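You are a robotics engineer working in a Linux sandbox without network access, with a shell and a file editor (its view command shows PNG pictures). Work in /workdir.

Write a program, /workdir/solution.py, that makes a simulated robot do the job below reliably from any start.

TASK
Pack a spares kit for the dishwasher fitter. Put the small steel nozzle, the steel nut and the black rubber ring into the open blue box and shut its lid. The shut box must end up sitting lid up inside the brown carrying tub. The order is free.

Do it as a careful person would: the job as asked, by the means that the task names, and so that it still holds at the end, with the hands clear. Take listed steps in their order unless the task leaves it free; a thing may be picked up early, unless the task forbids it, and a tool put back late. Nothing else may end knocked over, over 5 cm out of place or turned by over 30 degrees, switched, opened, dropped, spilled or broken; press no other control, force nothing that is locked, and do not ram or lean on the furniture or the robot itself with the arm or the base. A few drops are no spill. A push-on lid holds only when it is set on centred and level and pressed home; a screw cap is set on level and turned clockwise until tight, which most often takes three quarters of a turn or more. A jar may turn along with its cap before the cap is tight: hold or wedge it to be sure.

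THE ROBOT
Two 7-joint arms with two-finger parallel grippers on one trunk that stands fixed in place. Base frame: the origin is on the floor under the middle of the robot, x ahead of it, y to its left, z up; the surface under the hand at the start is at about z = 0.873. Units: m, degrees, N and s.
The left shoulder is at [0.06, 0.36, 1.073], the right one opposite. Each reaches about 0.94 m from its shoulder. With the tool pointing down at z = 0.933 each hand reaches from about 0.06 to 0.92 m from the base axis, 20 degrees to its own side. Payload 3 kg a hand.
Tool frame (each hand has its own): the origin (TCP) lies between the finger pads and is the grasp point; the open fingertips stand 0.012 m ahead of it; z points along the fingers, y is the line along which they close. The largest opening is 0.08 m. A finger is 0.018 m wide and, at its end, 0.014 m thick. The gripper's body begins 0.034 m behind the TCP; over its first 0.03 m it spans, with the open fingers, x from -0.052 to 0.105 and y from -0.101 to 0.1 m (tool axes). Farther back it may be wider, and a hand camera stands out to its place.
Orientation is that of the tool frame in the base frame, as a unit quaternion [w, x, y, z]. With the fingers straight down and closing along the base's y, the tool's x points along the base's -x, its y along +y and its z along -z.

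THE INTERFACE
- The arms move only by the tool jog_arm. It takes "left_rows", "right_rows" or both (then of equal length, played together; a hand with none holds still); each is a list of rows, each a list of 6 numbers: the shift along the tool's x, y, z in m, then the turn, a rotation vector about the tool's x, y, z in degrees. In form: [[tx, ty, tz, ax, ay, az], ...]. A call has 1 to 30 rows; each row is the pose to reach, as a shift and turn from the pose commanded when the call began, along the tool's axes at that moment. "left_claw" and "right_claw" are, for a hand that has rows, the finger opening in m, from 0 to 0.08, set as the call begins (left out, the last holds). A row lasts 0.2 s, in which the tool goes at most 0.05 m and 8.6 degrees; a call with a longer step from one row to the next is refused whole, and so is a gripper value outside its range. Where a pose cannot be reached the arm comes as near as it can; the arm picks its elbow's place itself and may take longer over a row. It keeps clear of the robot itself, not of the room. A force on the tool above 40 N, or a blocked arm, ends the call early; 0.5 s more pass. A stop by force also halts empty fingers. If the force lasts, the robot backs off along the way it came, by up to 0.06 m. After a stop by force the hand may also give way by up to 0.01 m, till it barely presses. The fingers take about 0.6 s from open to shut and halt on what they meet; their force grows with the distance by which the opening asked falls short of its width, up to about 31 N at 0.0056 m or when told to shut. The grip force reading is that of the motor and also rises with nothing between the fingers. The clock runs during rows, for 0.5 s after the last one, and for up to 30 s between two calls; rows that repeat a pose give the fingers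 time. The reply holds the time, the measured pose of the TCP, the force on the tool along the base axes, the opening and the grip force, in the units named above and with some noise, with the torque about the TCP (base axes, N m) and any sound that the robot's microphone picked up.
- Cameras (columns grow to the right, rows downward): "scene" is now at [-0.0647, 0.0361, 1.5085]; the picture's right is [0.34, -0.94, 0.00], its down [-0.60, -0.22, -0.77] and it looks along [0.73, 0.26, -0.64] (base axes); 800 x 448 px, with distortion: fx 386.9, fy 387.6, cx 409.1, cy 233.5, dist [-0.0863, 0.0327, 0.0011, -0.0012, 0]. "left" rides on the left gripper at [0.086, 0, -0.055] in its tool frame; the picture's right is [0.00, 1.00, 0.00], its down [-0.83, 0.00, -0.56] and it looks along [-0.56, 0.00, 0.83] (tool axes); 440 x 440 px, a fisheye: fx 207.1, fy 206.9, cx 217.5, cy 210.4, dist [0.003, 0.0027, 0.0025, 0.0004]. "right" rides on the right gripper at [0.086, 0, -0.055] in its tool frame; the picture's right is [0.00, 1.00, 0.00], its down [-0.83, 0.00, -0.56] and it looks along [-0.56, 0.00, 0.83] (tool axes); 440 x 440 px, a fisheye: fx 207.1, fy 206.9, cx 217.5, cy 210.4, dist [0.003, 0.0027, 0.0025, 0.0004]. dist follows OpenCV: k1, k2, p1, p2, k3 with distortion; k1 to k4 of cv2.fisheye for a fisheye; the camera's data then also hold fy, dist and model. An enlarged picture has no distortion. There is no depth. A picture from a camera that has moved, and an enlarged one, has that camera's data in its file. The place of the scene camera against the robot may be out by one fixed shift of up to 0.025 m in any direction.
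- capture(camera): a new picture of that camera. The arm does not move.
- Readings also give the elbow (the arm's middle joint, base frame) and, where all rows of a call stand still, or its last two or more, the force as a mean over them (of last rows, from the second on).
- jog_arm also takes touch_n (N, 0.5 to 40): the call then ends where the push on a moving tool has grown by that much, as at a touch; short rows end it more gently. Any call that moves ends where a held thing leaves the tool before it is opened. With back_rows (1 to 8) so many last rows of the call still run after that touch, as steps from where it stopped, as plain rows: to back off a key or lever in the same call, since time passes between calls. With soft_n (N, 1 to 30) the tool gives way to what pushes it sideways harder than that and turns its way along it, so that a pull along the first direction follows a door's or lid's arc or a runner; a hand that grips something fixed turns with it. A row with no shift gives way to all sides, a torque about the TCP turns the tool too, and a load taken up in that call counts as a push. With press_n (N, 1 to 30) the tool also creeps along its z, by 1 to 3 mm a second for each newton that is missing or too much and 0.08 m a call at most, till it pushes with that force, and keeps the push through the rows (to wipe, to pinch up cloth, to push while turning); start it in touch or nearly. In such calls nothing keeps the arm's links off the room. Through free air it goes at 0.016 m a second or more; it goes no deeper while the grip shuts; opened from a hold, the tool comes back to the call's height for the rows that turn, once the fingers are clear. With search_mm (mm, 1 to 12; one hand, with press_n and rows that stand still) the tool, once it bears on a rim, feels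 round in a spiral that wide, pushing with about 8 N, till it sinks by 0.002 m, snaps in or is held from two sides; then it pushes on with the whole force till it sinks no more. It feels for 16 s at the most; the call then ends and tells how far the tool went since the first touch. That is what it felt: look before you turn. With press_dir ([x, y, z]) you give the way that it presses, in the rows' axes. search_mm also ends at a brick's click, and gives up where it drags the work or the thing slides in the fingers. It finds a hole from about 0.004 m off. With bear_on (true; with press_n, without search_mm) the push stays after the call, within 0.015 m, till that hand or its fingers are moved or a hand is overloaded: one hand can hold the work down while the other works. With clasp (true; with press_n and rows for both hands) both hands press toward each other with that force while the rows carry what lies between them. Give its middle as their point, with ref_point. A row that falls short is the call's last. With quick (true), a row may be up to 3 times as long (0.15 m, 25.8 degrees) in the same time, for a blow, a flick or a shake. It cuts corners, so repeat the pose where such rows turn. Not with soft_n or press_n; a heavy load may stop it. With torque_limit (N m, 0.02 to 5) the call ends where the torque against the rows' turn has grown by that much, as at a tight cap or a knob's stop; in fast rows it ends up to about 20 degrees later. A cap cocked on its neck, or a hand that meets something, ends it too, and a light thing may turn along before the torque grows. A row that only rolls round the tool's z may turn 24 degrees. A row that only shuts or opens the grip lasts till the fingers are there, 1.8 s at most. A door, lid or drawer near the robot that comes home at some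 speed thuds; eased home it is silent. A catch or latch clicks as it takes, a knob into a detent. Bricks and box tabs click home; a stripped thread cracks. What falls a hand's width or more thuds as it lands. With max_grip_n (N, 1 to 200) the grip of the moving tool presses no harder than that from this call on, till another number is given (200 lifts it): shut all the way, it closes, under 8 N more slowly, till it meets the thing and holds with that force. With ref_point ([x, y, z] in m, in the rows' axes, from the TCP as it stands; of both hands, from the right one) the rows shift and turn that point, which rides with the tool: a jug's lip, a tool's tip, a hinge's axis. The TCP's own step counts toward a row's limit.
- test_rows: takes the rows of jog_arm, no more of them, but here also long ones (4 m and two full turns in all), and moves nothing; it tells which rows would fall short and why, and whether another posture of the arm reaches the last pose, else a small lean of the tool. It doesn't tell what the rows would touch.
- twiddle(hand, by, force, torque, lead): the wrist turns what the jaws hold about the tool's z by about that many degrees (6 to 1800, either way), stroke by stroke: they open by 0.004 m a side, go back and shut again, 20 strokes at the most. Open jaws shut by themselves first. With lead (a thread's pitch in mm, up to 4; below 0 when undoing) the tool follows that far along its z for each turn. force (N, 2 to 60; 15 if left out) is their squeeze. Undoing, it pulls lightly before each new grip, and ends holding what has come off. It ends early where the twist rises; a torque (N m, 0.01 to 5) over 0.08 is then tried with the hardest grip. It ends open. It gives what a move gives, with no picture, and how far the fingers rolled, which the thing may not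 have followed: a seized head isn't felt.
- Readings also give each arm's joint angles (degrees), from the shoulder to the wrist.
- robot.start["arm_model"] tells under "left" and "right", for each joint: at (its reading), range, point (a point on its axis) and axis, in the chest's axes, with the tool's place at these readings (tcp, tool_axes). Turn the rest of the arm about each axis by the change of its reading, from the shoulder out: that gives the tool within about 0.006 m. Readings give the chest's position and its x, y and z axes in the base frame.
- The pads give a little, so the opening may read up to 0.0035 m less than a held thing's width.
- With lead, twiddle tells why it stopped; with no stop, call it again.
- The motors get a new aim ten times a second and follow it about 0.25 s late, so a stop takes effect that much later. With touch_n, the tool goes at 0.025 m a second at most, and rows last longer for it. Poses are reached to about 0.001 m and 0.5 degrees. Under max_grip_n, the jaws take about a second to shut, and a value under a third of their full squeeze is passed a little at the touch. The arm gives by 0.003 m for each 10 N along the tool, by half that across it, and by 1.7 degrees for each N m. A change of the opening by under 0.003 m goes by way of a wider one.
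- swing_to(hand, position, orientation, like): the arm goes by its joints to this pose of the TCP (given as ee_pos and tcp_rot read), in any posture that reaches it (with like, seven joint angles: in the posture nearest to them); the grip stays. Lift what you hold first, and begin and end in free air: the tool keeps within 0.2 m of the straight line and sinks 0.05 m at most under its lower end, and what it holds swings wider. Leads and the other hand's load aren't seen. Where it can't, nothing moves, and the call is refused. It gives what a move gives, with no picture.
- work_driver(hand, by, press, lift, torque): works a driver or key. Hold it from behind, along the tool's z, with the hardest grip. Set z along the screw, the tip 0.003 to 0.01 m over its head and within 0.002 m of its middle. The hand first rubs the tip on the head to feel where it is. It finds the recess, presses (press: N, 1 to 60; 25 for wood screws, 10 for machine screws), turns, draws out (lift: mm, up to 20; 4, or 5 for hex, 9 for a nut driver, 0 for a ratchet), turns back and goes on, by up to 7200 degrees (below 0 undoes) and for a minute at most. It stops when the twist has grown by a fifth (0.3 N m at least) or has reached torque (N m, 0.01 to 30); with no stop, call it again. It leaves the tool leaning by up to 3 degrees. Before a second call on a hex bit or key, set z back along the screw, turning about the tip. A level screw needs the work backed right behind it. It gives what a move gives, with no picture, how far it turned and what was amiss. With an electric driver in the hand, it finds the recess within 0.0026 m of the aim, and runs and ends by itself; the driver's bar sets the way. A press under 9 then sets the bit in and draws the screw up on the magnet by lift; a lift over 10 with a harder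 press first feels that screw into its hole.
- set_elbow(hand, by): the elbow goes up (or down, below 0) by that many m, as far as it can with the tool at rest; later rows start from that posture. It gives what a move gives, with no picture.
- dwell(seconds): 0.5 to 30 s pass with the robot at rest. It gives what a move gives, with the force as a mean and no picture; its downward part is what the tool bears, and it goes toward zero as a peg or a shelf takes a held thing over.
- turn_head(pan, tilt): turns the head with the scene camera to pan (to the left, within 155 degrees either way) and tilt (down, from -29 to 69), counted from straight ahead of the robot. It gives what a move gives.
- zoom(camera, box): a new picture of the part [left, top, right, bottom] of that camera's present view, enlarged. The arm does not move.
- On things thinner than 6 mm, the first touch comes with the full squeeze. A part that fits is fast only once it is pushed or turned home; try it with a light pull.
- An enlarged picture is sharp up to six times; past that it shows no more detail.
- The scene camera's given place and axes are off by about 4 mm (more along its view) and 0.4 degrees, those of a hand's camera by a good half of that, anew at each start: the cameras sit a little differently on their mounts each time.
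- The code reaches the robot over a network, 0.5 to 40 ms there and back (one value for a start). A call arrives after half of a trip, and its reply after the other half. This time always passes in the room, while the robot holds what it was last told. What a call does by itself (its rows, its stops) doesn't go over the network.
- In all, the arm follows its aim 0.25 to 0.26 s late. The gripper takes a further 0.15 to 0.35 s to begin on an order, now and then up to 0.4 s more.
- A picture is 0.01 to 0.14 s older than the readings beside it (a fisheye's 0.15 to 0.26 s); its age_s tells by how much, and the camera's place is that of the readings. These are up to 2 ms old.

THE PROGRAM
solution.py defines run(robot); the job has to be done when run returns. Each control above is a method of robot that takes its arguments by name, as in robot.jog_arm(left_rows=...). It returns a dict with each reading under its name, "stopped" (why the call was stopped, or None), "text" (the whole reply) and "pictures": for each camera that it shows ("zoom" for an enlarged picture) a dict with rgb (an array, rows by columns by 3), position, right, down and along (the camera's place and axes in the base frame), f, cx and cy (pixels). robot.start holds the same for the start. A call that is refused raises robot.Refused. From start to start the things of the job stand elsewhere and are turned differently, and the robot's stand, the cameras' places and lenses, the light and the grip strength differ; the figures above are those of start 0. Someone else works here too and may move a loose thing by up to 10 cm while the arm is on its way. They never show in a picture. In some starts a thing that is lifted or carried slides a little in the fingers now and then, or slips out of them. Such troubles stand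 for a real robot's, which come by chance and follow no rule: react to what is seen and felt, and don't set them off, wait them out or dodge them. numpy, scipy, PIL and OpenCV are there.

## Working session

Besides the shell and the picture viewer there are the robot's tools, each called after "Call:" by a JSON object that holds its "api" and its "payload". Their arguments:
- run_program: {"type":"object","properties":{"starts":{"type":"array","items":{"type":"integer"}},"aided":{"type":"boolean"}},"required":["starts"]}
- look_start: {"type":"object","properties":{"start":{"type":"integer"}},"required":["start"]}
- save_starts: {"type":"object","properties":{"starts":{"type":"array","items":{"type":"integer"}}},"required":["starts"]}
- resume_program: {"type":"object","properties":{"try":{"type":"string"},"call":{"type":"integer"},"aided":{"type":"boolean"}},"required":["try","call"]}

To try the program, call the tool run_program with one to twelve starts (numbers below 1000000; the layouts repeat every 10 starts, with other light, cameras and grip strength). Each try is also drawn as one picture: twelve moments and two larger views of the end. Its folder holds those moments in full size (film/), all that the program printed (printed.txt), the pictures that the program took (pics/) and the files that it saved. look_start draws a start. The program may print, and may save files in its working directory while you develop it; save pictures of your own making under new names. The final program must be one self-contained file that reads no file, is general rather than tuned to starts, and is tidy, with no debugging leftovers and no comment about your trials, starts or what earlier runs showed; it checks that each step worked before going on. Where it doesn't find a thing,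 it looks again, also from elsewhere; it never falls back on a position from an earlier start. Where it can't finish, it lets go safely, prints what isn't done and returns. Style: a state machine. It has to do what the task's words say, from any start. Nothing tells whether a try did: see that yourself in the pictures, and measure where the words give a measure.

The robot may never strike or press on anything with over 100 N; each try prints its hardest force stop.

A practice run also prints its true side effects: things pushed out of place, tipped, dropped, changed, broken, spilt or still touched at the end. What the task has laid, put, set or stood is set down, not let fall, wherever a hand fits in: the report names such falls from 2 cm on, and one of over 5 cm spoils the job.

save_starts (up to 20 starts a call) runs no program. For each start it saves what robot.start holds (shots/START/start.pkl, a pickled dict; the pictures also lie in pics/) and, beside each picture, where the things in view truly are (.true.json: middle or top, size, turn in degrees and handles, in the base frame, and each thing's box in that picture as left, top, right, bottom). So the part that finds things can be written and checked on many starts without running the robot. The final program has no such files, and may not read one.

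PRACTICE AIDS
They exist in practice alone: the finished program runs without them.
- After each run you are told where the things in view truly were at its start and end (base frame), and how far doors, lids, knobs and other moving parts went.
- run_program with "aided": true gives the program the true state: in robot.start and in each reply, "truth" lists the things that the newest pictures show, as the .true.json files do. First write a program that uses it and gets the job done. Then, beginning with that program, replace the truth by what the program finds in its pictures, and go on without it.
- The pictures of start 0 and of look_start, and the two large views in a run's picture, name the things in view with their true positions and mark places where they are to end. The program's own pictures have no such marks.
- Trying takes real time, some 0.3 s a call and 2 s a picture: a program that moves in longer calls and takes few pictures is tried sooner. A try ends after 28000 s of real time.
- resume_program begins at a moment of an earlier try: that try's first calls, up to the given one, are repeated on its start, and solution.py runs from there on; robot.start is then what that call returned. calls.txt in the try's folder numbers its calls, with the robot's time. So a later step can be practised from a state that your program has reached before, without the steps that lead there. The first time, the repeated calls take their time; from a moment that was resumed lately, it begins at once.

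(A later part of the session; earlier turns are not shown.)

```bash
cd /workdir; ls; ls dev; cat dev/build.sh; cat dev/p1_model.py
```

```text
dev
pics
runs
shots
solution.py
start0
arms0.py
build.sh
data.py
dbg.py
e1.py
e2.py
e3.py
e4.py
e5.py
lib0.py
logpics.py
mont.py
p1_model.py
p1_model_aided.py
p2_plan.py
p2_plan_aided.py
p3_see.py
p4_job.py
p4_job0.py
p4_job1.py
proj0.py
solution_v1_debug.py
summ.py
t_d1.py
t_d2.py
t_d3.py
t_f1.py
t_l.py
t_l2.py
t_lip.py
t_model.py
t_plan.py
t_see0.py
t_see1.py
t_see2.py
t_see3.py
t_see4.py
t_see5.py
t_see6.py
t_see7.py
t_see8.py
util.py
x1.py
x_common.py
#!/bin/bash
cd /workdir/dev
python - "$@" <<'P'
import sys,re
s="\n\n".join(open(f).read().strip("\n")+"\n" for f in ("p1_model.py","p2_plan.py","p3_see.py","p4_job.py"))
if "final" in sys.argv:
    s=re.sub(r"^ *DEBUG\(.*\n","",s,flags=re.M)
else:
    s+=open("dbg.py").read()
    for f in sys.argv[1:]: s+="\n"+open(f).read()
open("/workdir/solution.py","w").write(s)
compile(s,"solution.py","exec")
P
"""Pack a nozzle, a nut and a rubber ring into the blue box, stand it in the brown tub and shut it.

The shut box is wider than the jaws open, so the box travels open, held by one wall, and its lid
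is shut in the tub. The file has four parts: a model of the things and the arms, a planner on that
model, the finding of things in the hand cameras' pictures, and the state machine that does the job.

A pose of a hand is [x, y, z, yaw, roll, pitch] (m, degrees); all angles zero is fingers down,
closing along the base's y. A stance of the box or the tub is [x, y, z of its foot, yaw], with the
long side along its own x and the box's hinge toward its own +y.
"""
from dataclasses import dataclass, field, replace
from itertools import islice, product

import cv2
import numpy as np
from scipy import ndimage, optimize
from scipy.spatial.transform import Rotation

# ---------------------------------------------------------------------------------------------
# The things and the arms
# ---------------------------------------------------------------------------------------------

COUNTER_Z = 0.873
LIP_HEIGHT, LIP_WIDTH, LIP_TO_RAIL = 0.014, 0.036, 0.463  # the raised edges, front and back
TUB_RIM, TUB_HEIGHT, TUB_FLOOR = (0.25, 0.17, 0.04), 0.13, 0.005  # rim: half sides, corner radius
TUB_FLANGE, TUB_TAPER = 0.018, 0.17
BOX_RIM, BOX_HEIGHT, BOX_FLOOR = (0.105, 0.069, 0.025), 0.043, 0.004
BOX_WALL, BOX_TAPER = 0.003, 0.14
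HINGE_Y, HINGE_Z = 0.071, 0.044
LID_LENGTH, LID_DEPTH, LID_OPEN = 0.14, 0.023, 105.0
SHUT_HEIGHT = 0.075  # of the latched box, where the fingers meet its lid
PARTS = ("ring", "nut", "nozzle")
SIZES = {"ring": (0.026, 0.009), "nut": (0.015, 0.017), "nozzle": (0.012, 0.024),
         "foot": (0.022, 0.043)}  # radius and height; the levelling foot is not in the kit

SIDE = {"left": 1, "right": -1}
SHOULDER = {"left": np.array([0.06, 0.36, 1.073]), "right": np.array([0.06, -0.36, 1.073])}
UPPER_ARM, FOREARM, FOREARM_KINK = 0.3266, 0.3928, np.radians(12.1)
WRIST_OFFSET, TOOL_LENGTH, FINGERTIP = 0.088, 0.207, 0.012
WRIST_REACH = (0.235, 0.711)  # nearer a joint's limit the arm swings its elbow out of the model
LAST_JOINT_RANGE = (-178.0, 88.0)
UP = np.array([0.0, 0.0, 1.0])
FINGERS_DOWN = np.diag([-1.0, 1.0, -1.0])
CAMERA_PLACE, CAMERA_AXIS = np.array([0.086, 0, -0.055]), np.array([-0.56, 0, 0.83])  # tool frame

# Spheres [x, y, z, radius] in the tool frame. The radii include a safety margin.
FINGER_SPHERES = np.array([[-0.003, 0.007, 0.005, 0.011], [0.003, 0.007, 0.005, 0.011],
                           [0, 0.008, -0.005, 0.012], [0, 0.016, -0.017, 0.013],
                           [0, 0.018, -0.028, 0.013]])
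HAND_SPHERES = np.array(
    [[0, y, -0.058, 0.028] for y in np.linspace(-0.08, 0.08, 9)]
    + [[x, y, -0.046, 0.016] for x in (-0.01, 0.01) for y in (-0.091, 0.091)]
    + [[0, y, -0.087, 0.037] for y in np.linspace(-0.074, 0.074, 6)]
    + [[-0.038, y, z, 0.025] for y in (-0.015, 0.015) for z in (-0.068, -0.095)]
    + [[0.094, 0, -0.067, 0.03], [0.06, 0, -0.09, 0.02], [0, 0, -0.13, 0.056], [0, 0, -0.2, 0.06],
       [0, -0.068, -0.128, 0.04], [0, 0.068, -0.12, 0.036]])


def unit(v):
    return v / (np.linalg.norm(v, axis=-1, keepdims=True) + 1e-12)


def dot(a, b):
    return np.sum(a * b, axis=-1, keepdims=True)


def wrap(degrees):
    return (degrees + 180.0) % 360.0 - 180.0


def tool_axes(poses):
    """The tool's x, y and z axes as the columns of a matrix, for one pose or many."""
    return Rotation.from_euler("ZXY", poses[..., 3:], degrees=True).as_matrix() @ FINGERS_DOWN


def backed_off(poses, distance):
    """The poses drawn back along the fingers."""
    moved = np.array(poses, float)
    moved[..., :3] -= distance * tool_axes(moved)[..., 2]
    return moved


def raised(poses, height):
    return poses + np.array([0, 0, height, 0, 0, 0])


def bearing(hand, points):
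    """The direction from the shoulder to the points, seen from above."""
    offset = points[..., :3] - SHOULDER[hand]
    return np.degrees(np.arctan2(offset[..., 1], offset[..., 0]))


def to_world(stance, points):
    cos, sin = np.cos(np.radians(stance[..., 3])), np.sin(np.radians(stance[..., 3]))
    x, y, z = np.moveaxis(np.asarray(points, float), -1, 0)
    return np.stack([stance[..., 0] + cos * x - sin * y, stance[..., 1] + sin * x + cos * y,
                     stance[..., 2] + z], axis=-1)


def to_local(stance, points):
    cos, sin = np.cos(np.radians(stance[..., 3])), np.sin(np.radians(stance[..., 3]))
    x, y, z = np.moveaxis(points - stance[..., :3], -1, 0)
    return np.stack([cos * x + sin * y, cos * y - sin * x, z], axis=-1)


def pose_at(stance, local_pose):
    """A hand's pose in the base frame, from its pose against the box."""
    angles = local_pose[..., 3:] + stance[..., 3:] * [1, 0, 0]
    return np.concatenate([to_world(stance, local_pose[..., :3]), angles], axis=-1)


def stance_under(poses, local_pose):
    """The stance of the box that hands in these poses hold with the given grip."""
    yaw = poses[..., 3:4] - local_pose[..., 3:4]
    offset = to_world(np.concatenate([0 * poses[..., :3], yaw], axis=-1), local_pose[..., :3])
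    return np.concatenate([poses[..., :3] - offset, yaw], axis=-1)


def outline(rim, inset, z, spacing):
    """Evenly spaced points round a rounded rectangle, at the height z."""
    half_x, half_y, radius = rim
    angle = np.radians([90 * corner + a for corner in range(4) for a in range(0, 91, 15)])
    centre = np.repeat([[1, 1], [-1, 1], [-1, -1], [1, -1]], 7, axis=0) * [half_x - radius,
                                                                           half_y - radius]
    path = centre + (radius - inset) * np.column_stack([np.cos(angle), np.sin(angle)])
    path = np.vstack([path, path[0]])
    run = np.r_[0, np.cumsum(np.linalg.norm(np.diff(path, axis=0), axis=1))]
    at = np.linspace(0, run[-1], int(run[-1] / spacing), endpoint=False)
    return np.column_stack([np.interp(at, run, path[:, 0]), np.interp(at, run, path[:, 1]),
                            np.full(len(at), z)])


def swung(points, angle):
    """Points of the shut lid, in the box's frame, swung open about the hinge."""
    cos, sin = np.cos(np.radians(angle)), np.sin(np.radians(angle))
    x, y, z = np.moveaxis(np.asarray(points, float) - [0, HINGE_Y, HINGE_Z], -1, 0)
    return np.stack([x, HINGE_Y + cos * y + sin * z, HINGE_Z - sin * y + cos * z], axis=-1)


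def box_points(lid, spacing):
    """Points along the foot, the rim and the lid's two edges, in the box's frame."""
    body = [outline(BOX_RIM, BOX_TAPER * BOX_HEIGHT, 0, spacing),
            outline(BOX_RIM, 0, BOX_HEIGHT, spacing)]
    cover = [outline(BOX_RIM, 0, HINGE_Z, spacing),
             outline(BOX_RIM, 0.004, HINGE_Z + LID_DEPTH, spacing)]
    return np.vstack(body), swung(np.vstack(cover), lid)


def rim_distance(rim, points):
    """How far the points lie outside a rounded rectangle, seen from above."""
    half_x, half_y, radius = rim
    return corner_distance(np.abs(points[..., 0]) - half_x + radius,
                           np.abs(points[..., 1]) - half_y + radius) - radius


def corner_distance(a, b):
    """Signed distance from the region where both a and b are below zero."""
    return np.hypot(np.maximum(a, 0), np.maximum(b, 0)) + np.minimum(np.maximum(a, b), 0)


def box_distance(points, lid):
    """Distance from the box's walls and lid, for points in the box's frame."""
    above = points[..., 2] - BOX_HEIGHT
    out = rim_distance(BOX_RIM, points) - BOX_TAPER * np.minimum(above, 0)
    walls = corner_distance(np.maximum(out, -BOX_WALL - out), above)
    shut = swung(points, -lid)
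    off_plane = np.abs(shut[..., 2] - HINGE_Z - LID_DEPTH / 2) - LID_DEPTH / 2
    return np.minimum(walls, corner_distance(rim_distance(BOX_RIM, shut) - 0.003, off_plane))


def inside_tub(tub, points):
    """Whether the points lie over the tub's floor."""
    return rim_distance(TUB_RIM, to_local(tub, points[..., :3])) < -TUB_FLANGE - TUB_TAPER * TUB_HEIGHT


def tub_distance(points):
    """Distance from the tub's walls, for points in the tub's frame."""
    above = points[..., 2] - TUB_HEIGHT
    out = rim_distance(TUB_RIM, points)
    return corner_distance(np.maximum(out, TUB_TAPER * np.minimum(above, 0) - TUB_FLANGE - out),
                           above)


@dataclass(eq=False)
class Thing:
    """A small thing: its kind, the middle of its underside and its size."""
    kind: str
    place: np.ndarray
    radius: float
    height: float

    def distance(self, points):
        offset = points - self.place
        return corner_distance(np.hypot(offset[..., 0], offset[..., 1]) - self.radius,
                               offset[..., 2] - self.height)


@dataclass
class Scene:
    """What is known of the counter. The places of packed things are in the box's frame."""
    lip_x: float
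    tub: np.ndarray
    box: np.ndarray
    lid: float = LID_OPEN
    loose: list = field(default_factory=list)
    packed: list = field(default_factory=list)

    @property
    def parts(self):
        """The parts that are still to be packed."""
        return [thing for thing in self.loose if thing.kind in PARTS]

    def lacks(self, kinds):
        """Those of the kinds whose place isn't known."""
        return set(kinds) - {thing.kind for thing in self.loose + self.packed}

    def without(self, kind):
        return replace(self, loose=[thing for thing in self.loose if thing.kind != kind],
                       packed=[thing for thing in self.packed if thing.kind != kind])

    def with_loose(self, thing):
        rest = self.without(thing.kind)
        return replace(rest, loose=rest.loose + [thing])

    def with_packed(self, thing):
        rest = self.without(thing.kind)
        place = to_local(self.box, thing.place) * [1, 1, 0] + BOX_FLOOR * UP
        return replace(rest, packed=rest.packed + [replace(thing, place=place)])

    def in_tub(self, points):
        return inside_tub(self.tub, points)

    def in_box(self, points):
        return rim_distance(BOX_RIM, to_local(self.box, points[..., :3])) < -BOX_WALL

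    def level(self, point):
        """The height of the surface under a point."""
        if self.in_box(point):
            return self.box[2] + BOX_FLOOR
        return COUNTER_Z + TUB_FLOOR * self.in_tub(point)

    def distance(self, points):
        """Distance from the tub, the counter's raised edges and the loose things."""
        off_counter = np.minimum(points[..., 0] - self.lip_x,
                                 self.lip_x + LIP_TO_RAIL - points[..., 0])
        nearest = np.minimum(tub_distance(to_local(self.tub, points)),
                             corner_distance(off_counter, points[..., 2] - COUNTER_Z - LIP_HEIGHT))
        for thing in self.loose:
            nearest = np.minimum(nearest, thing.distance(points))
        return nearest

    def in_sight(self, eye, points, margin):
        """Whether the lines from the eye to the points pass the box and the tub by the margin."""
        rays = (eye - points) / (eye - points)[:, 2:]
        line = points + np.arange(0.01, 0.2, 1.4 * margin)[:, None, None] * rays
        gaps = np.minimum(tub_distance(to_local(self.tub, line)),
                          box_distance(to_local(self.box, line), self.lid))
        return gaps.min(axis=0) > margin


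def arm_posture(hand, poses):
    """The elbow-up posture for each pose: whether it is easy to reach, the wrist, the forearm's
    direction and the axis of the wrist's bend."""
    axes = tool_axes(poses)
    along = axes[:, :, 2]
    head = poses[:, :3] - TOOL_LENGTH * along
    forearm = unit(head - SHOULDER[hand])
    for _ in range(4):
        outward = unit(forearm - dot(forearm, along) * along)
        wrist = head - WRIST_OFFSET * outward
        reach = np.linalg.norm(wrist - SHOULDER[hand], axis=1, keepdims=True)
        line = (wrist - SHOULDER[hand]) / reach
        cosine = (FOREARM ** 2 + reach ** 2 - UPPER_ARM ** 2) / (2 * FOREARM * reach)
        dip = np.arccos(np.clip(cosine, -1, 1)) + FOREARM_KINK
        forearm = line * np.cos(dip) - unit(UP - dot(UP, line) * line) * np.sin(dip)
    twist = np.degrees(np.arctan2(-dot(outward, axes[:, :, 1]), -dot(outward, axes[:, :, 0])))[:, 0]
    turned = poses[:, 3] - bearing(hand, poses)
    last_joint = SIDE[hand] * (turned + wrap(twist - turned))
    easy = ((WRIST_REACH[0] < reach[:, 0]) & (reach[:, 0] < WRIST_REACH[1])
            & (LAST_JOINT_RANGE[0] < last_joint) & (last_joint < LAST_JOINT_RANGE[1])
            & (dot(forearm, along)[:, 0] < np.cos(np.radians(18))) & (dot(outward, line)[:, 0] > 0))
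    return easy, wrist, forearm, SIDE[hand] * np.cross(along, outward)


def arm_spheres(hand, poses, opening):
    """Spheres that cover the fingers (first), the hand and the wrist: centres and radii."""
    finger = FINGER_SPHERES + [0, opening / 2, 0, 0]
    rigid = np.vstack([finger, finger * [1, -1, 1, 1], HAND_SPHERES])
    centres = poses[:, None, :3] + rigid[:, :3] @ tool_axes(poses).transpose(0, 2, 1)
    _, wrist, forearm, inward = arm_posture(hand, poses)
    links = [wrist, wrist + 0.04 * inward, wrist + 0.08 * inward,
             wrist + 0.08 * inward - 0.08 * forearm, wrist + 0.05 * inward - 0.16 * forearm,
             wrist - 0.22 * forearm]
    return (np.concatenate([centres, np.stack(links, axis=1)], axis=1),
            np.r_[rigid[:, 3], 0.063, 0.063, 0.063, 0.055, 0.065, 0.075])
```

```bash
cd /workdir; cat dev/p2_plan.py
```

```text
# ---------------------------------------------------------------------------------------------
# Planning
# ---------------------------------------------------------------------------------------------

STANDOFF = 0.06  # a hand stops this far from its goal, looks, and goes on by touch
FREE_Z = COUNTER_Z + 0.225  # above this height the fingers pass over everything
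TRAVEL_HEIGHTS = COUNTER_Z + np.array([0.08, 0.11, 0.15, 0.19, 0.225, 0.26])
REST = {hand: np.array([0.37, 0.46 * side, 1.25, 0, 0, 0]) for hand, side in SIDE.items()}
WALL_OPENING, WALL_DEPTH, WALL_ROLL = 0.03, 0.013, 8.5
JAW_SLACK = 0.018


@dataclass
class Load:
    """What goes along with a hand: its opening, and a part or the box if it holds one."""
    opening: float
    part: Thing = None
    box_grip: np.ndarray = None


@dataclass
class Transfer:
    """A planned move of a part or of the box: the hand's pose where it takes and where it leaves it."""
    hand: str
    take: np.ndarray
    leave: np.ndarray
    load: Load
    cost: float


def clearance(scene, hand, poses, load):
    """The gap between the arm with its load and all else, for each pose; -1 if out of reach."""
    gaps = np.full(len(poses), -1.0)
    easy = arm_posture(hand, poses)[0] if len(poses) else np.zeros(0, bool)
    if not easy.any():
        return gaps
    poses = poses[easy]
    centres, radii = arm_spheres(hand, poses, load.opening)
    fingers = 2 * len(FINGER_SPHERES)
    gap = np.min(centres[:, fingers:, 2] - radii[fingers:], axis=1) - COUNTER_Z - TUB_FLOOR
    if load.part:
        centres = np.concatenate([centres, poses[:, None, :3]], axis=1)
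        radii = np.r_[radii, load.part.radius + 0.003]
    box = scene.box if load.box_grip is None else stance_under(poses, load.box_grip)[:, None]
    local = to_local(box, centres)
    nearest = np.minimum(scene.distance(centres), box_distance(local, scene.lid))
    for thing in scene.packed:
        nearest = np.minimum(nearest, thing.distance(local))
    gap = np.minimum(gap, np.min(nearest - radii, axis=1))
    if load.box_grip is not None:
        gap = np.minimum(gap, box_clearance(scene, box[:, 0]))
    gaps[easy] = gap
    return gaps


def box_clearance(scene, stances):
    """The gap between the box in each of these stances and all else."""
    hull = np.vstack(box_points(scene.lid, 0.02))
    gap = np.min(scene.distance(to_world(stances[:, None], hull)), axis=1)
    for thing in scene.loose:
        local = to_local(stances, thing.place + thing.height * UP)
        gap = np.minimum(gap, corner_distance(rim_distance(BOX_RIM, local) - thing.radius,
                                              -local[:, 2]))
    return gap - 0.01


def approach_clearance(scene, hand, poses, load):
    """The least gap on the straight way from the standoff to each pose."""
    gaps = clearance(scene, hand, poses, load)
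    for distance in (STANDOFF, STANDOFF / 2):
        free = gaps > 0
        if free.any():
            gaps[free] = np.minimum(gaps[free], clearance(scene, hand,
                                                          backed_off(poses[free], distance), load))
    return gaps


def in_steps(way, shift, turn):
    """The way cut into steps no longer than the shift and the turn, without its first pose."""
    steps = []
    for a, b in zip(way, way[1:]):
        size = max(np.linalg.norm(b[:3] - a[:3]) / shift, np.linalg.norm(b[3:] - a[3:]) / turn)
        steps.extend(np.linspace(a, b, int(np.ceil(size)) + 1)[1:])
    return np.array(steps or [way[-1]])


def is_free(scene, hand, way, load, least=0.0):
    return clearance(scene, hand, in_steps(way, 0.012, 5.0), load).min() > least


def climb(scene, hand, pose, height, load, least):
    """A pose at the height that the hand gets to on a free straight line, or None."""
    if pose[2] >= height:
        return pose
    homeward = unit((SHOULDER[hand] - pose[:3]) * [1, 1, 0])
    for direction in (UP, -tool_axes(pose)[:, 2], UP + 0.5 * homeward, UP + 1.2 * homeward):
        top = pose + np.r_[direction * (height - pose[2]) / direction[2], 0, 0, 0]
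        if is_free(scene, hand, [pose, top], load, least):
            return top
    return None


def route(scene, hand, start, goal, load):
    """A free way up, across and down from the start to the goal, or None. A load goes as low
    as it can, so that it hasn't far to fall; an empty hand goes over everything."""
    ends = clearance(scene, hand, np.array([start, goal]), load)
    if ends[1] <= 0:
        return None
    least = min(0.006, 0.8 * ends[1], max(ends[0] - 0.002, -0.01))
    loaded = load.part is not None or load.box_grip is not None
    heights = TRAVEL_HEIGHTS if loaded else sorted(TRAVEL_HEIGHTS, key=lambda z: abs(z - FREE_Z))
    across = np.r_[np.cross(UP, unit((goal - start)[:3] * [1, 1, 0])), 0, 0, 0]
    for height in heights:
        first = climb(scene, hand, start, height, load, least)
        last = climb(scene, hand, goal, height, load, least)
        if first is None or last is None:
            continue
        for detour in (0, 0.07, -0.07, 0.14, -0.14):
            way = [first, (first + last) / 2 + detour * across, last]
            if is_free(scene, hand, way, load, least):
                return [start, *way, goal]
    return None


def can_come_to(scene, hand, pose, load):
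    return route(scene, hand, REST[hand], backed_off(pose, STANDOFF), load) is not None


def with_whole_turns(poses):
    """The poses, each also with its yaw a whole turn more and less: the wrist may allow only one."""
    poses = poses.copy()
    poses[:, 3] = wrap(poses[:, 3])
    return np.concatenate([poses + [0, 0, 0, turn, 0, 0] for turn in (0, 360, -360)])


def awkwardness(hand, poses, gaps):
    """A cost for small gaps, a leaning hand, a twisted wrist and a stretched arm."""
    twist = SIDE[hand] * (poses[:, 3] - bearing(hand, poses)) + 30
    reach = np.linalg.norm(arm_posture(hand, poses)[1] - SHOULDER[hand], axis=1)
    return (200 * np.maximum(0.01 - gaps, 0) + np.abs(poses[:, 5]) / 25 + (twist / 180) ** 2
            + 20 * np.maximum(reach - 0.68, 0))


def best_of(hand, poses, gaps, count, extra=0.0):
    """The cheapest free poses, as pairs of cost and pose."""
    free = gaps > 0
    if not free.any():
        return []
    costs = awkwardness(hand, poses[free], gaps[free]) + np.broadcast_to(extra, len(gaps))[free]
    return [(costs[i], poses[free][i]) for i in np.argsort(costs)[:count]]


def part_opening(part):
    return 2 * part.radius + JAW_SLACK


def pinch_height(pitch):
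    """How high the TCP stands when the fingertips are just clear of a surface."""
    pitch = np.radians(np.abs(pitch))
    return FINGERTIP * np.cos(pitch) + 0.009 * np.sin(pitch) + 0.0015


def part_grips(scene, hand, part):
    """The best poses in which to pinch a loose part."""
    poses = np.array([[*part.place[:2], part.place[2] + pinch_height(pitch), yaw, 0, pitch]
                      for yaw in range(-240, 241, 15) for pitch in (0, 12, -12, 24, -24)])
    gaps = approach_clearance(scene.without(part.kind), hand, poses, Load(part_opening(part)))
    return best_of(hand, poses, gaps, 12)


def part_drops(scene, hand, part, pitch):
    """The best poses in which to set a part down in the box. The ends are filled first, which
    leaves room for the fingers with the last part."""
    spots = np.array([[x, y, BOX_FLOOR + pinch_height(pitch), yaw + flip, 0, pitch]
                      for x in np.linspace(-0.06, 0.06, 13) for y in (-0.034, -0.022, -0.01, 0.004, 0.018)
                      for yaw in (-50, -25, 0, 25, 50) for flip in (90, 270)])
    misfit = 25 * (0.06 - np.abs(spots[:, 0])) + 20 * np.abs(spots[:, 1] + 0.01)
    poses = with_whole_turns(pose_at(scene.box, spots))
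    gaps = approach_clearance(scene.without(part.kind), hand, poses, Load(2 * part.radius, part))
    return best_of(hand, poses, gaps, 12, np.tile(misfit, 3))


def plan_packing(scene, part):
    """The best way for either hand to put the part into the box where it stands, or None."""
    options = []
    load = Load(2 * part.radius, part)
    for hand in SIDE:
        grips = part_grips(scene, hand, part)
        drops = {pitch: part_drops(scene, hand, part, pitch) for pitch in {g[5] for _, g in grips}}
        options += [Transfer(hand, take, leave, load, a + b + abs(take[3] - leave[3]) / 200)
                    for a, take in grips for b, leave in drops[take[5]]]
    return first_workable(scene.without(part.kind), scene, sorted(options, key=lambda t: t.cost))


def plan_all_packing(scene):
    """The first of a row of moves that pack all parts into the box where it stands, or None.
    The widest part goes first where it can, while the box has most room."""
    for part in sorted(scene.parts, key=lambda part: -part.radius):
        move = plan_packing(scene, part)
        if move is None:
            return None
        after = scene.with_packed(replace(part, place=move.leave[:3]))
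        if not after.parts or plan_all_packing(after):
            return move
    return None


def plan_any_packing(scene):
    return next(filter(None, (plan_packing(scene, part) for part in scene.parts)), None)


def first_workable(scene, scene_before, options):
    """The first transfer whose ways there, across and away are all free."""
    blocked = set()
    for move in islice((m for m in options if not {m.take.tobytes(), m.leave.tobytes()} & blocked), 12):
        empty = Load(move.load.opening)
        grip = move.load.box_grip
        after = scene if grip is None else replace(scene, box=stance_under(move.leave, grip))
        if not can_come_to(scene_before, move.hand, move.take, empty):
            blocked.add(move.take.tobytes())
        elif not can_come_to(after, move.hand, move.leave, empty):
            blocked.add(move.leave.tobytes())
        elif route(scene, move.hand, backed_off(move.take, STANDOFF),
                   backed_off(move.leave, STANDOFF), move.load):
            return move
    return None


def wall_grips():
    """Grips on the front and side walls in the box's frame, rolled to lie flat on the sloping
    wall so that the box hangs level, each with a cost for the twist that it puts on the pads."""
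    inset = BOX_WALL / 2 + BOX_TAPER * WALL_DEPTH
    spots = [(x, inset - BOX_RIM[1], 0, 12 * abs(x)) for x in (0, 0.025, -0.025, 0.05, -0.05)]
    spots += [(side * (BOX_RIM[0] - inset), y, 90 * side, 0.3 + 12 * (0.025 - y))
              for side in (1, -1) for y in (0.025, 0.005, -0.015)]
    grips = [([x, y, BOX_HEIGHT - WALL_DEPTH, yaw + flip, -WALL_ROLL if flip else WALL_ROLL, pitch], cost)
             for (x, y, yaw, cost), flip, pitch in product(spots, (0, 180), (0, 12, -12, 24, -24))]
    return np.array([grip for grip, _ in grips]), np.array([cost for _, cost in grips])


def box_grips(scene, hand):
    """The best grips on the box where it stands: cost, the hand's pose and its pose against the box."""
    grips, costs = wall_grips()
    poses = with_whole_turns(pose_at(scene.box, grips))
    gaps = approach_clearance(scene, hand, poses, Load(WALL_OPENING))
    return [(cost, pose, np.r_[to_local(scene.box, pose[:3]), pose[3] - scene.box[3], pose[4:]])
            for cost, pose in best_of(hand, poses, gaps, 40, np.tile(costs, 3))]


def box_drops(scene, hand, grip, stances, costs, count):
    """The best poses in which a hand with this grip sets the box down in one of the stances."""
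    poses = with_whole_turns(pose_at(stances, np.tile(grip, (len(stances), 1))))
    gaps = approach_clearance(scene, hand, poses, Load(WALL_OPENING, box_grip=grip))
    return best_of(hand, poses, gaps, count, np.tile(costs, 3))


def tub_stances(scene):
    """Stances for the box on the tub's floor, with a cost for lying off its middle."""
    spots = np.array(list(product(np.arange(-0.12, 0.121, 0.02), (0, -0.02, 0.02, -0.04, 0.04),
                                  (0, 90, 180, 270))))
    places = to_world(scene.tub, np.column_stack([spots[:, :2], np.full(len(spots), TUB_FLOOR)]))
    stances = np.column_stack([places, scene.tub[3] + spots[:, 2]])
    free = box_clearance(scene, stances) > 0
    return stances[free], 4 * np.linalg.norm(spots[free, :2], axis=1)


def counter_stances(scene):
    """Free stances for the box on the counter, cheapest near the middle with the lid to the back."""
    stances = np.array([[x, y, COUNTER_Z, yaw] for x in scene.lip_x + np.arange(0.1, 0.39, 0.04)
                        for y in np.arange(-0.44, 0.2, 0.04) for yaw in range(-180, 180, 30)])
    stances = stances[~scene.in_tub(stances)]
    stances = stances[box_clearance(scene, stances) > 0.005]
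    return stances, (6 * np.linalg.norm(stances[:, :2] - [0.58, -0.05], axis=1)
                     + np.abs(wrap(stances[:, 3] + 90)) / 120)


def plan_box_move(scene, stances, costs, suits, tries):
    """The best way to carry the box to one of the stances after which the scene suits, or None."""
    options = {}
    for hand in SIDE:
        for a, take, grip in box_grips(scene, hand):
            for b, leave in box_drops(scene, hand, grip, stances, costs, 60):
                x, y, _, yaw = stance_under(leave, grip)
                options.setdefault((round(x, 3), round(y, 3), round(yaw) % 360), []).append(
                    Transfer(hand, take, leave, Load(WALL_OPENING, box_grip=grip),
                             a + b + abs(take[3] - leave[3]) / 200))
    groups = [sorted(group, key=lambda t: t.cost) for group in options.values()]
    unsuited = []
    for group in sorted(groups, key=lambda group: group[0].cost):
        stance = stance_under(group[0].leave, group[0].load.box_grip)
        if any(np.linalg.norm(stance[:2] - other[:2]) < 0.03 and abs(wrap(stance[3] - other[3])) < 5
               for other in unsuited):
            continue
        move = first_workable(scene, scene, group)
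        if move and suits(replace(scene, box=stance)):
            return move
        unsuited.append(stance)
        if len(unsuited) == tries:
            break
    return None


def plan_box_into_tub(scene, tries=10):
    """A way to carry the box into the tub so that the rest of the job can be done there."""
    def suits(after):
        return ((not after.parts or plan_all_packing(after))
                and plan_lid_push(after) and plan_lid_press(after))

    return plan_box_move(scene, *tub_stances(scene), suits, tries)


def plan_next_move(scene):
    """The next transfer of a part or of the box, with as few moves of the box as will do."""
    def shift_until(suits):
        return plan_box_move(scene, *counter_stances(scene), suits, 20)

    if not scene.parts:
        return plan_box_into_tub(scene) or shift_until(lambda after: plan_box_into_tub(after, 3))
    return (plan_all_packing(scene) or plan_box_into_tub(scene) or shift_until(plan_all_packing)
            or plan_any_packing(scene) or shift_until(plan_any_packing))


def plan_lid_push(scene):
    """A hand and its way for pushing the lid over from behind with shut fingers, or None. The
    push ends well past the angle from which the lid sinks by its own weight."""
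    angles = np.linspace(scene.lid + 9, max(scene.lid - 50, 10), 7)
    options = []
    for hand, x, yaw, pitch in product(SIDE, (0, 0.05, -0.05), range(0, 360, 30),
                                       (0, 12, -12, 24, -24)):
        tip = [x, HINGE_Y - LID_LENGTH + 0.016, HINGE_Z + LID_DEPTH + 0.014]
        arc = np.array([[*swung(tip, angle), yaw, 0, pitch] for angle in angles])
        for way in np.split(with_whole_turns(pose_at(scene.box, arc)), 3):
            options.append((hand, way, 5 * abs(x)))
    best = []
    for hand in SIDE:
        ways = np.array([way for owner, way, _ in options if owner == hand])
        extra = np.array([cost for owner, _, cost in options if owner == hand])
        gaps = approach_clearance(scene, hand, ways[:, 0], Load(0))
        for step in (2, 4, 6):
            free = gaps > 0
            gaps[free] = np.minimum(gaps[free], clearance(replace(scene, lid=0), hand,
                                                          ways[free, step], Load(0)))
        free = np.flatnonzero(gaps > 0)
        if len(free):
            costs = awkwardness(hand, ways[free, 0], gaps[free]) + extra[free]
            best += [(cost, hand, ways[i]) for cost, i in zip(costs, free)]
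    for _, hand, way in sorted(best, key=lambda option: option[0])[:8]:
        if can_come_to(scene, hand, way[0], Load(0)):
            return hand, way
    return None


def plan_lid_press(scene):
    """A hand and the pose in which its shut fingers stand just over the shut lid's catch, or None."""
    shut = replace(scene, lid=0)
    spots = np.array([[0, y, SHUT_HEIGHT + pinch_height(pitch), yaw, 0, pitch]
                      for y in (-0.045, -0.03) for yaw in range(0, 360, 30)
                      for pitch in (0, 12, -12)])
    poses = with_whole_turns(pose_at(scene.box, spots))
    best = []
    for hand in SIDE:
        gaps = approach_clearance(shut, hand, poses, Load(0))
        best += [(cost, hand, pose) for cost, pose in best_of(hand, poses, gaps, 4)]
    for _, hand, pose in sorted(best, key=lambda option: option[0]):
        if can_come_to(shut, hand, pose, Load(0)):
            return hand, pose
    return None




def plan_viewpoint(scene, spots, weights, hand_in_use):
    """The hand and the pose from which its camera looks down on most of the spots, and which of
    them it shows; None if no pose shows any."""
    best, most = None, 0.0
    for hand, side in SIDE.items():
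        poses = np.array([[x, side * y, z, side * yaw, 0, 0] for x, y, z, yaw in product(
            np.arange(0.44, 0.81, 0.06), np.arange(-0.2, 0.57, 0.095), (1.24, 1.17), (0, -90))])
        for pose in poses[arm_posture(hand, poses)[0]]:
            eye = pose[:3] + tool_axes(pose) @ CAMERA_PLACE
            rays = unit(spots - eye)
            worth = weights * (-rays[:, 2]) ** 3 * (1.0 if hand == hand_in_use else 0.8)
            shown = ((-rays[:, 2] > np.cos(np.radians(35)))
                     & (rays @ tool_axes(pose) @ CAMERA_AXIS > np.cos(np.radians(48))))
            if worth @ shown > most:
                shown[shown] = scene.in_sight(eye, spots[shown], 0.012)
                if worth @ shown > most:
                    best, most = (hand, pose, shown), worth @ shown
    return best


def plan_tiles(spots, weights, half):
    """Squares that cover the spots, the worthiest first: the middle of each, and the spots in it.
    Stray spots are left for another viewpoint."""
    near = np.abs(spots[:, None] - spots).max(axis=2) < half
    left = np.ones(len(spots), bool)
    tiles = []
    while left.any():
        inside = near[np.argmax(near @ (weights * left))] & left
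        if tiles and inside.sum() < 12:
            break
        tiles.append(((spots[inside].min(axis=0) + spots[inside].max(axis=0)) / 2, inside))
        left &= ~inside
    return tiles
```

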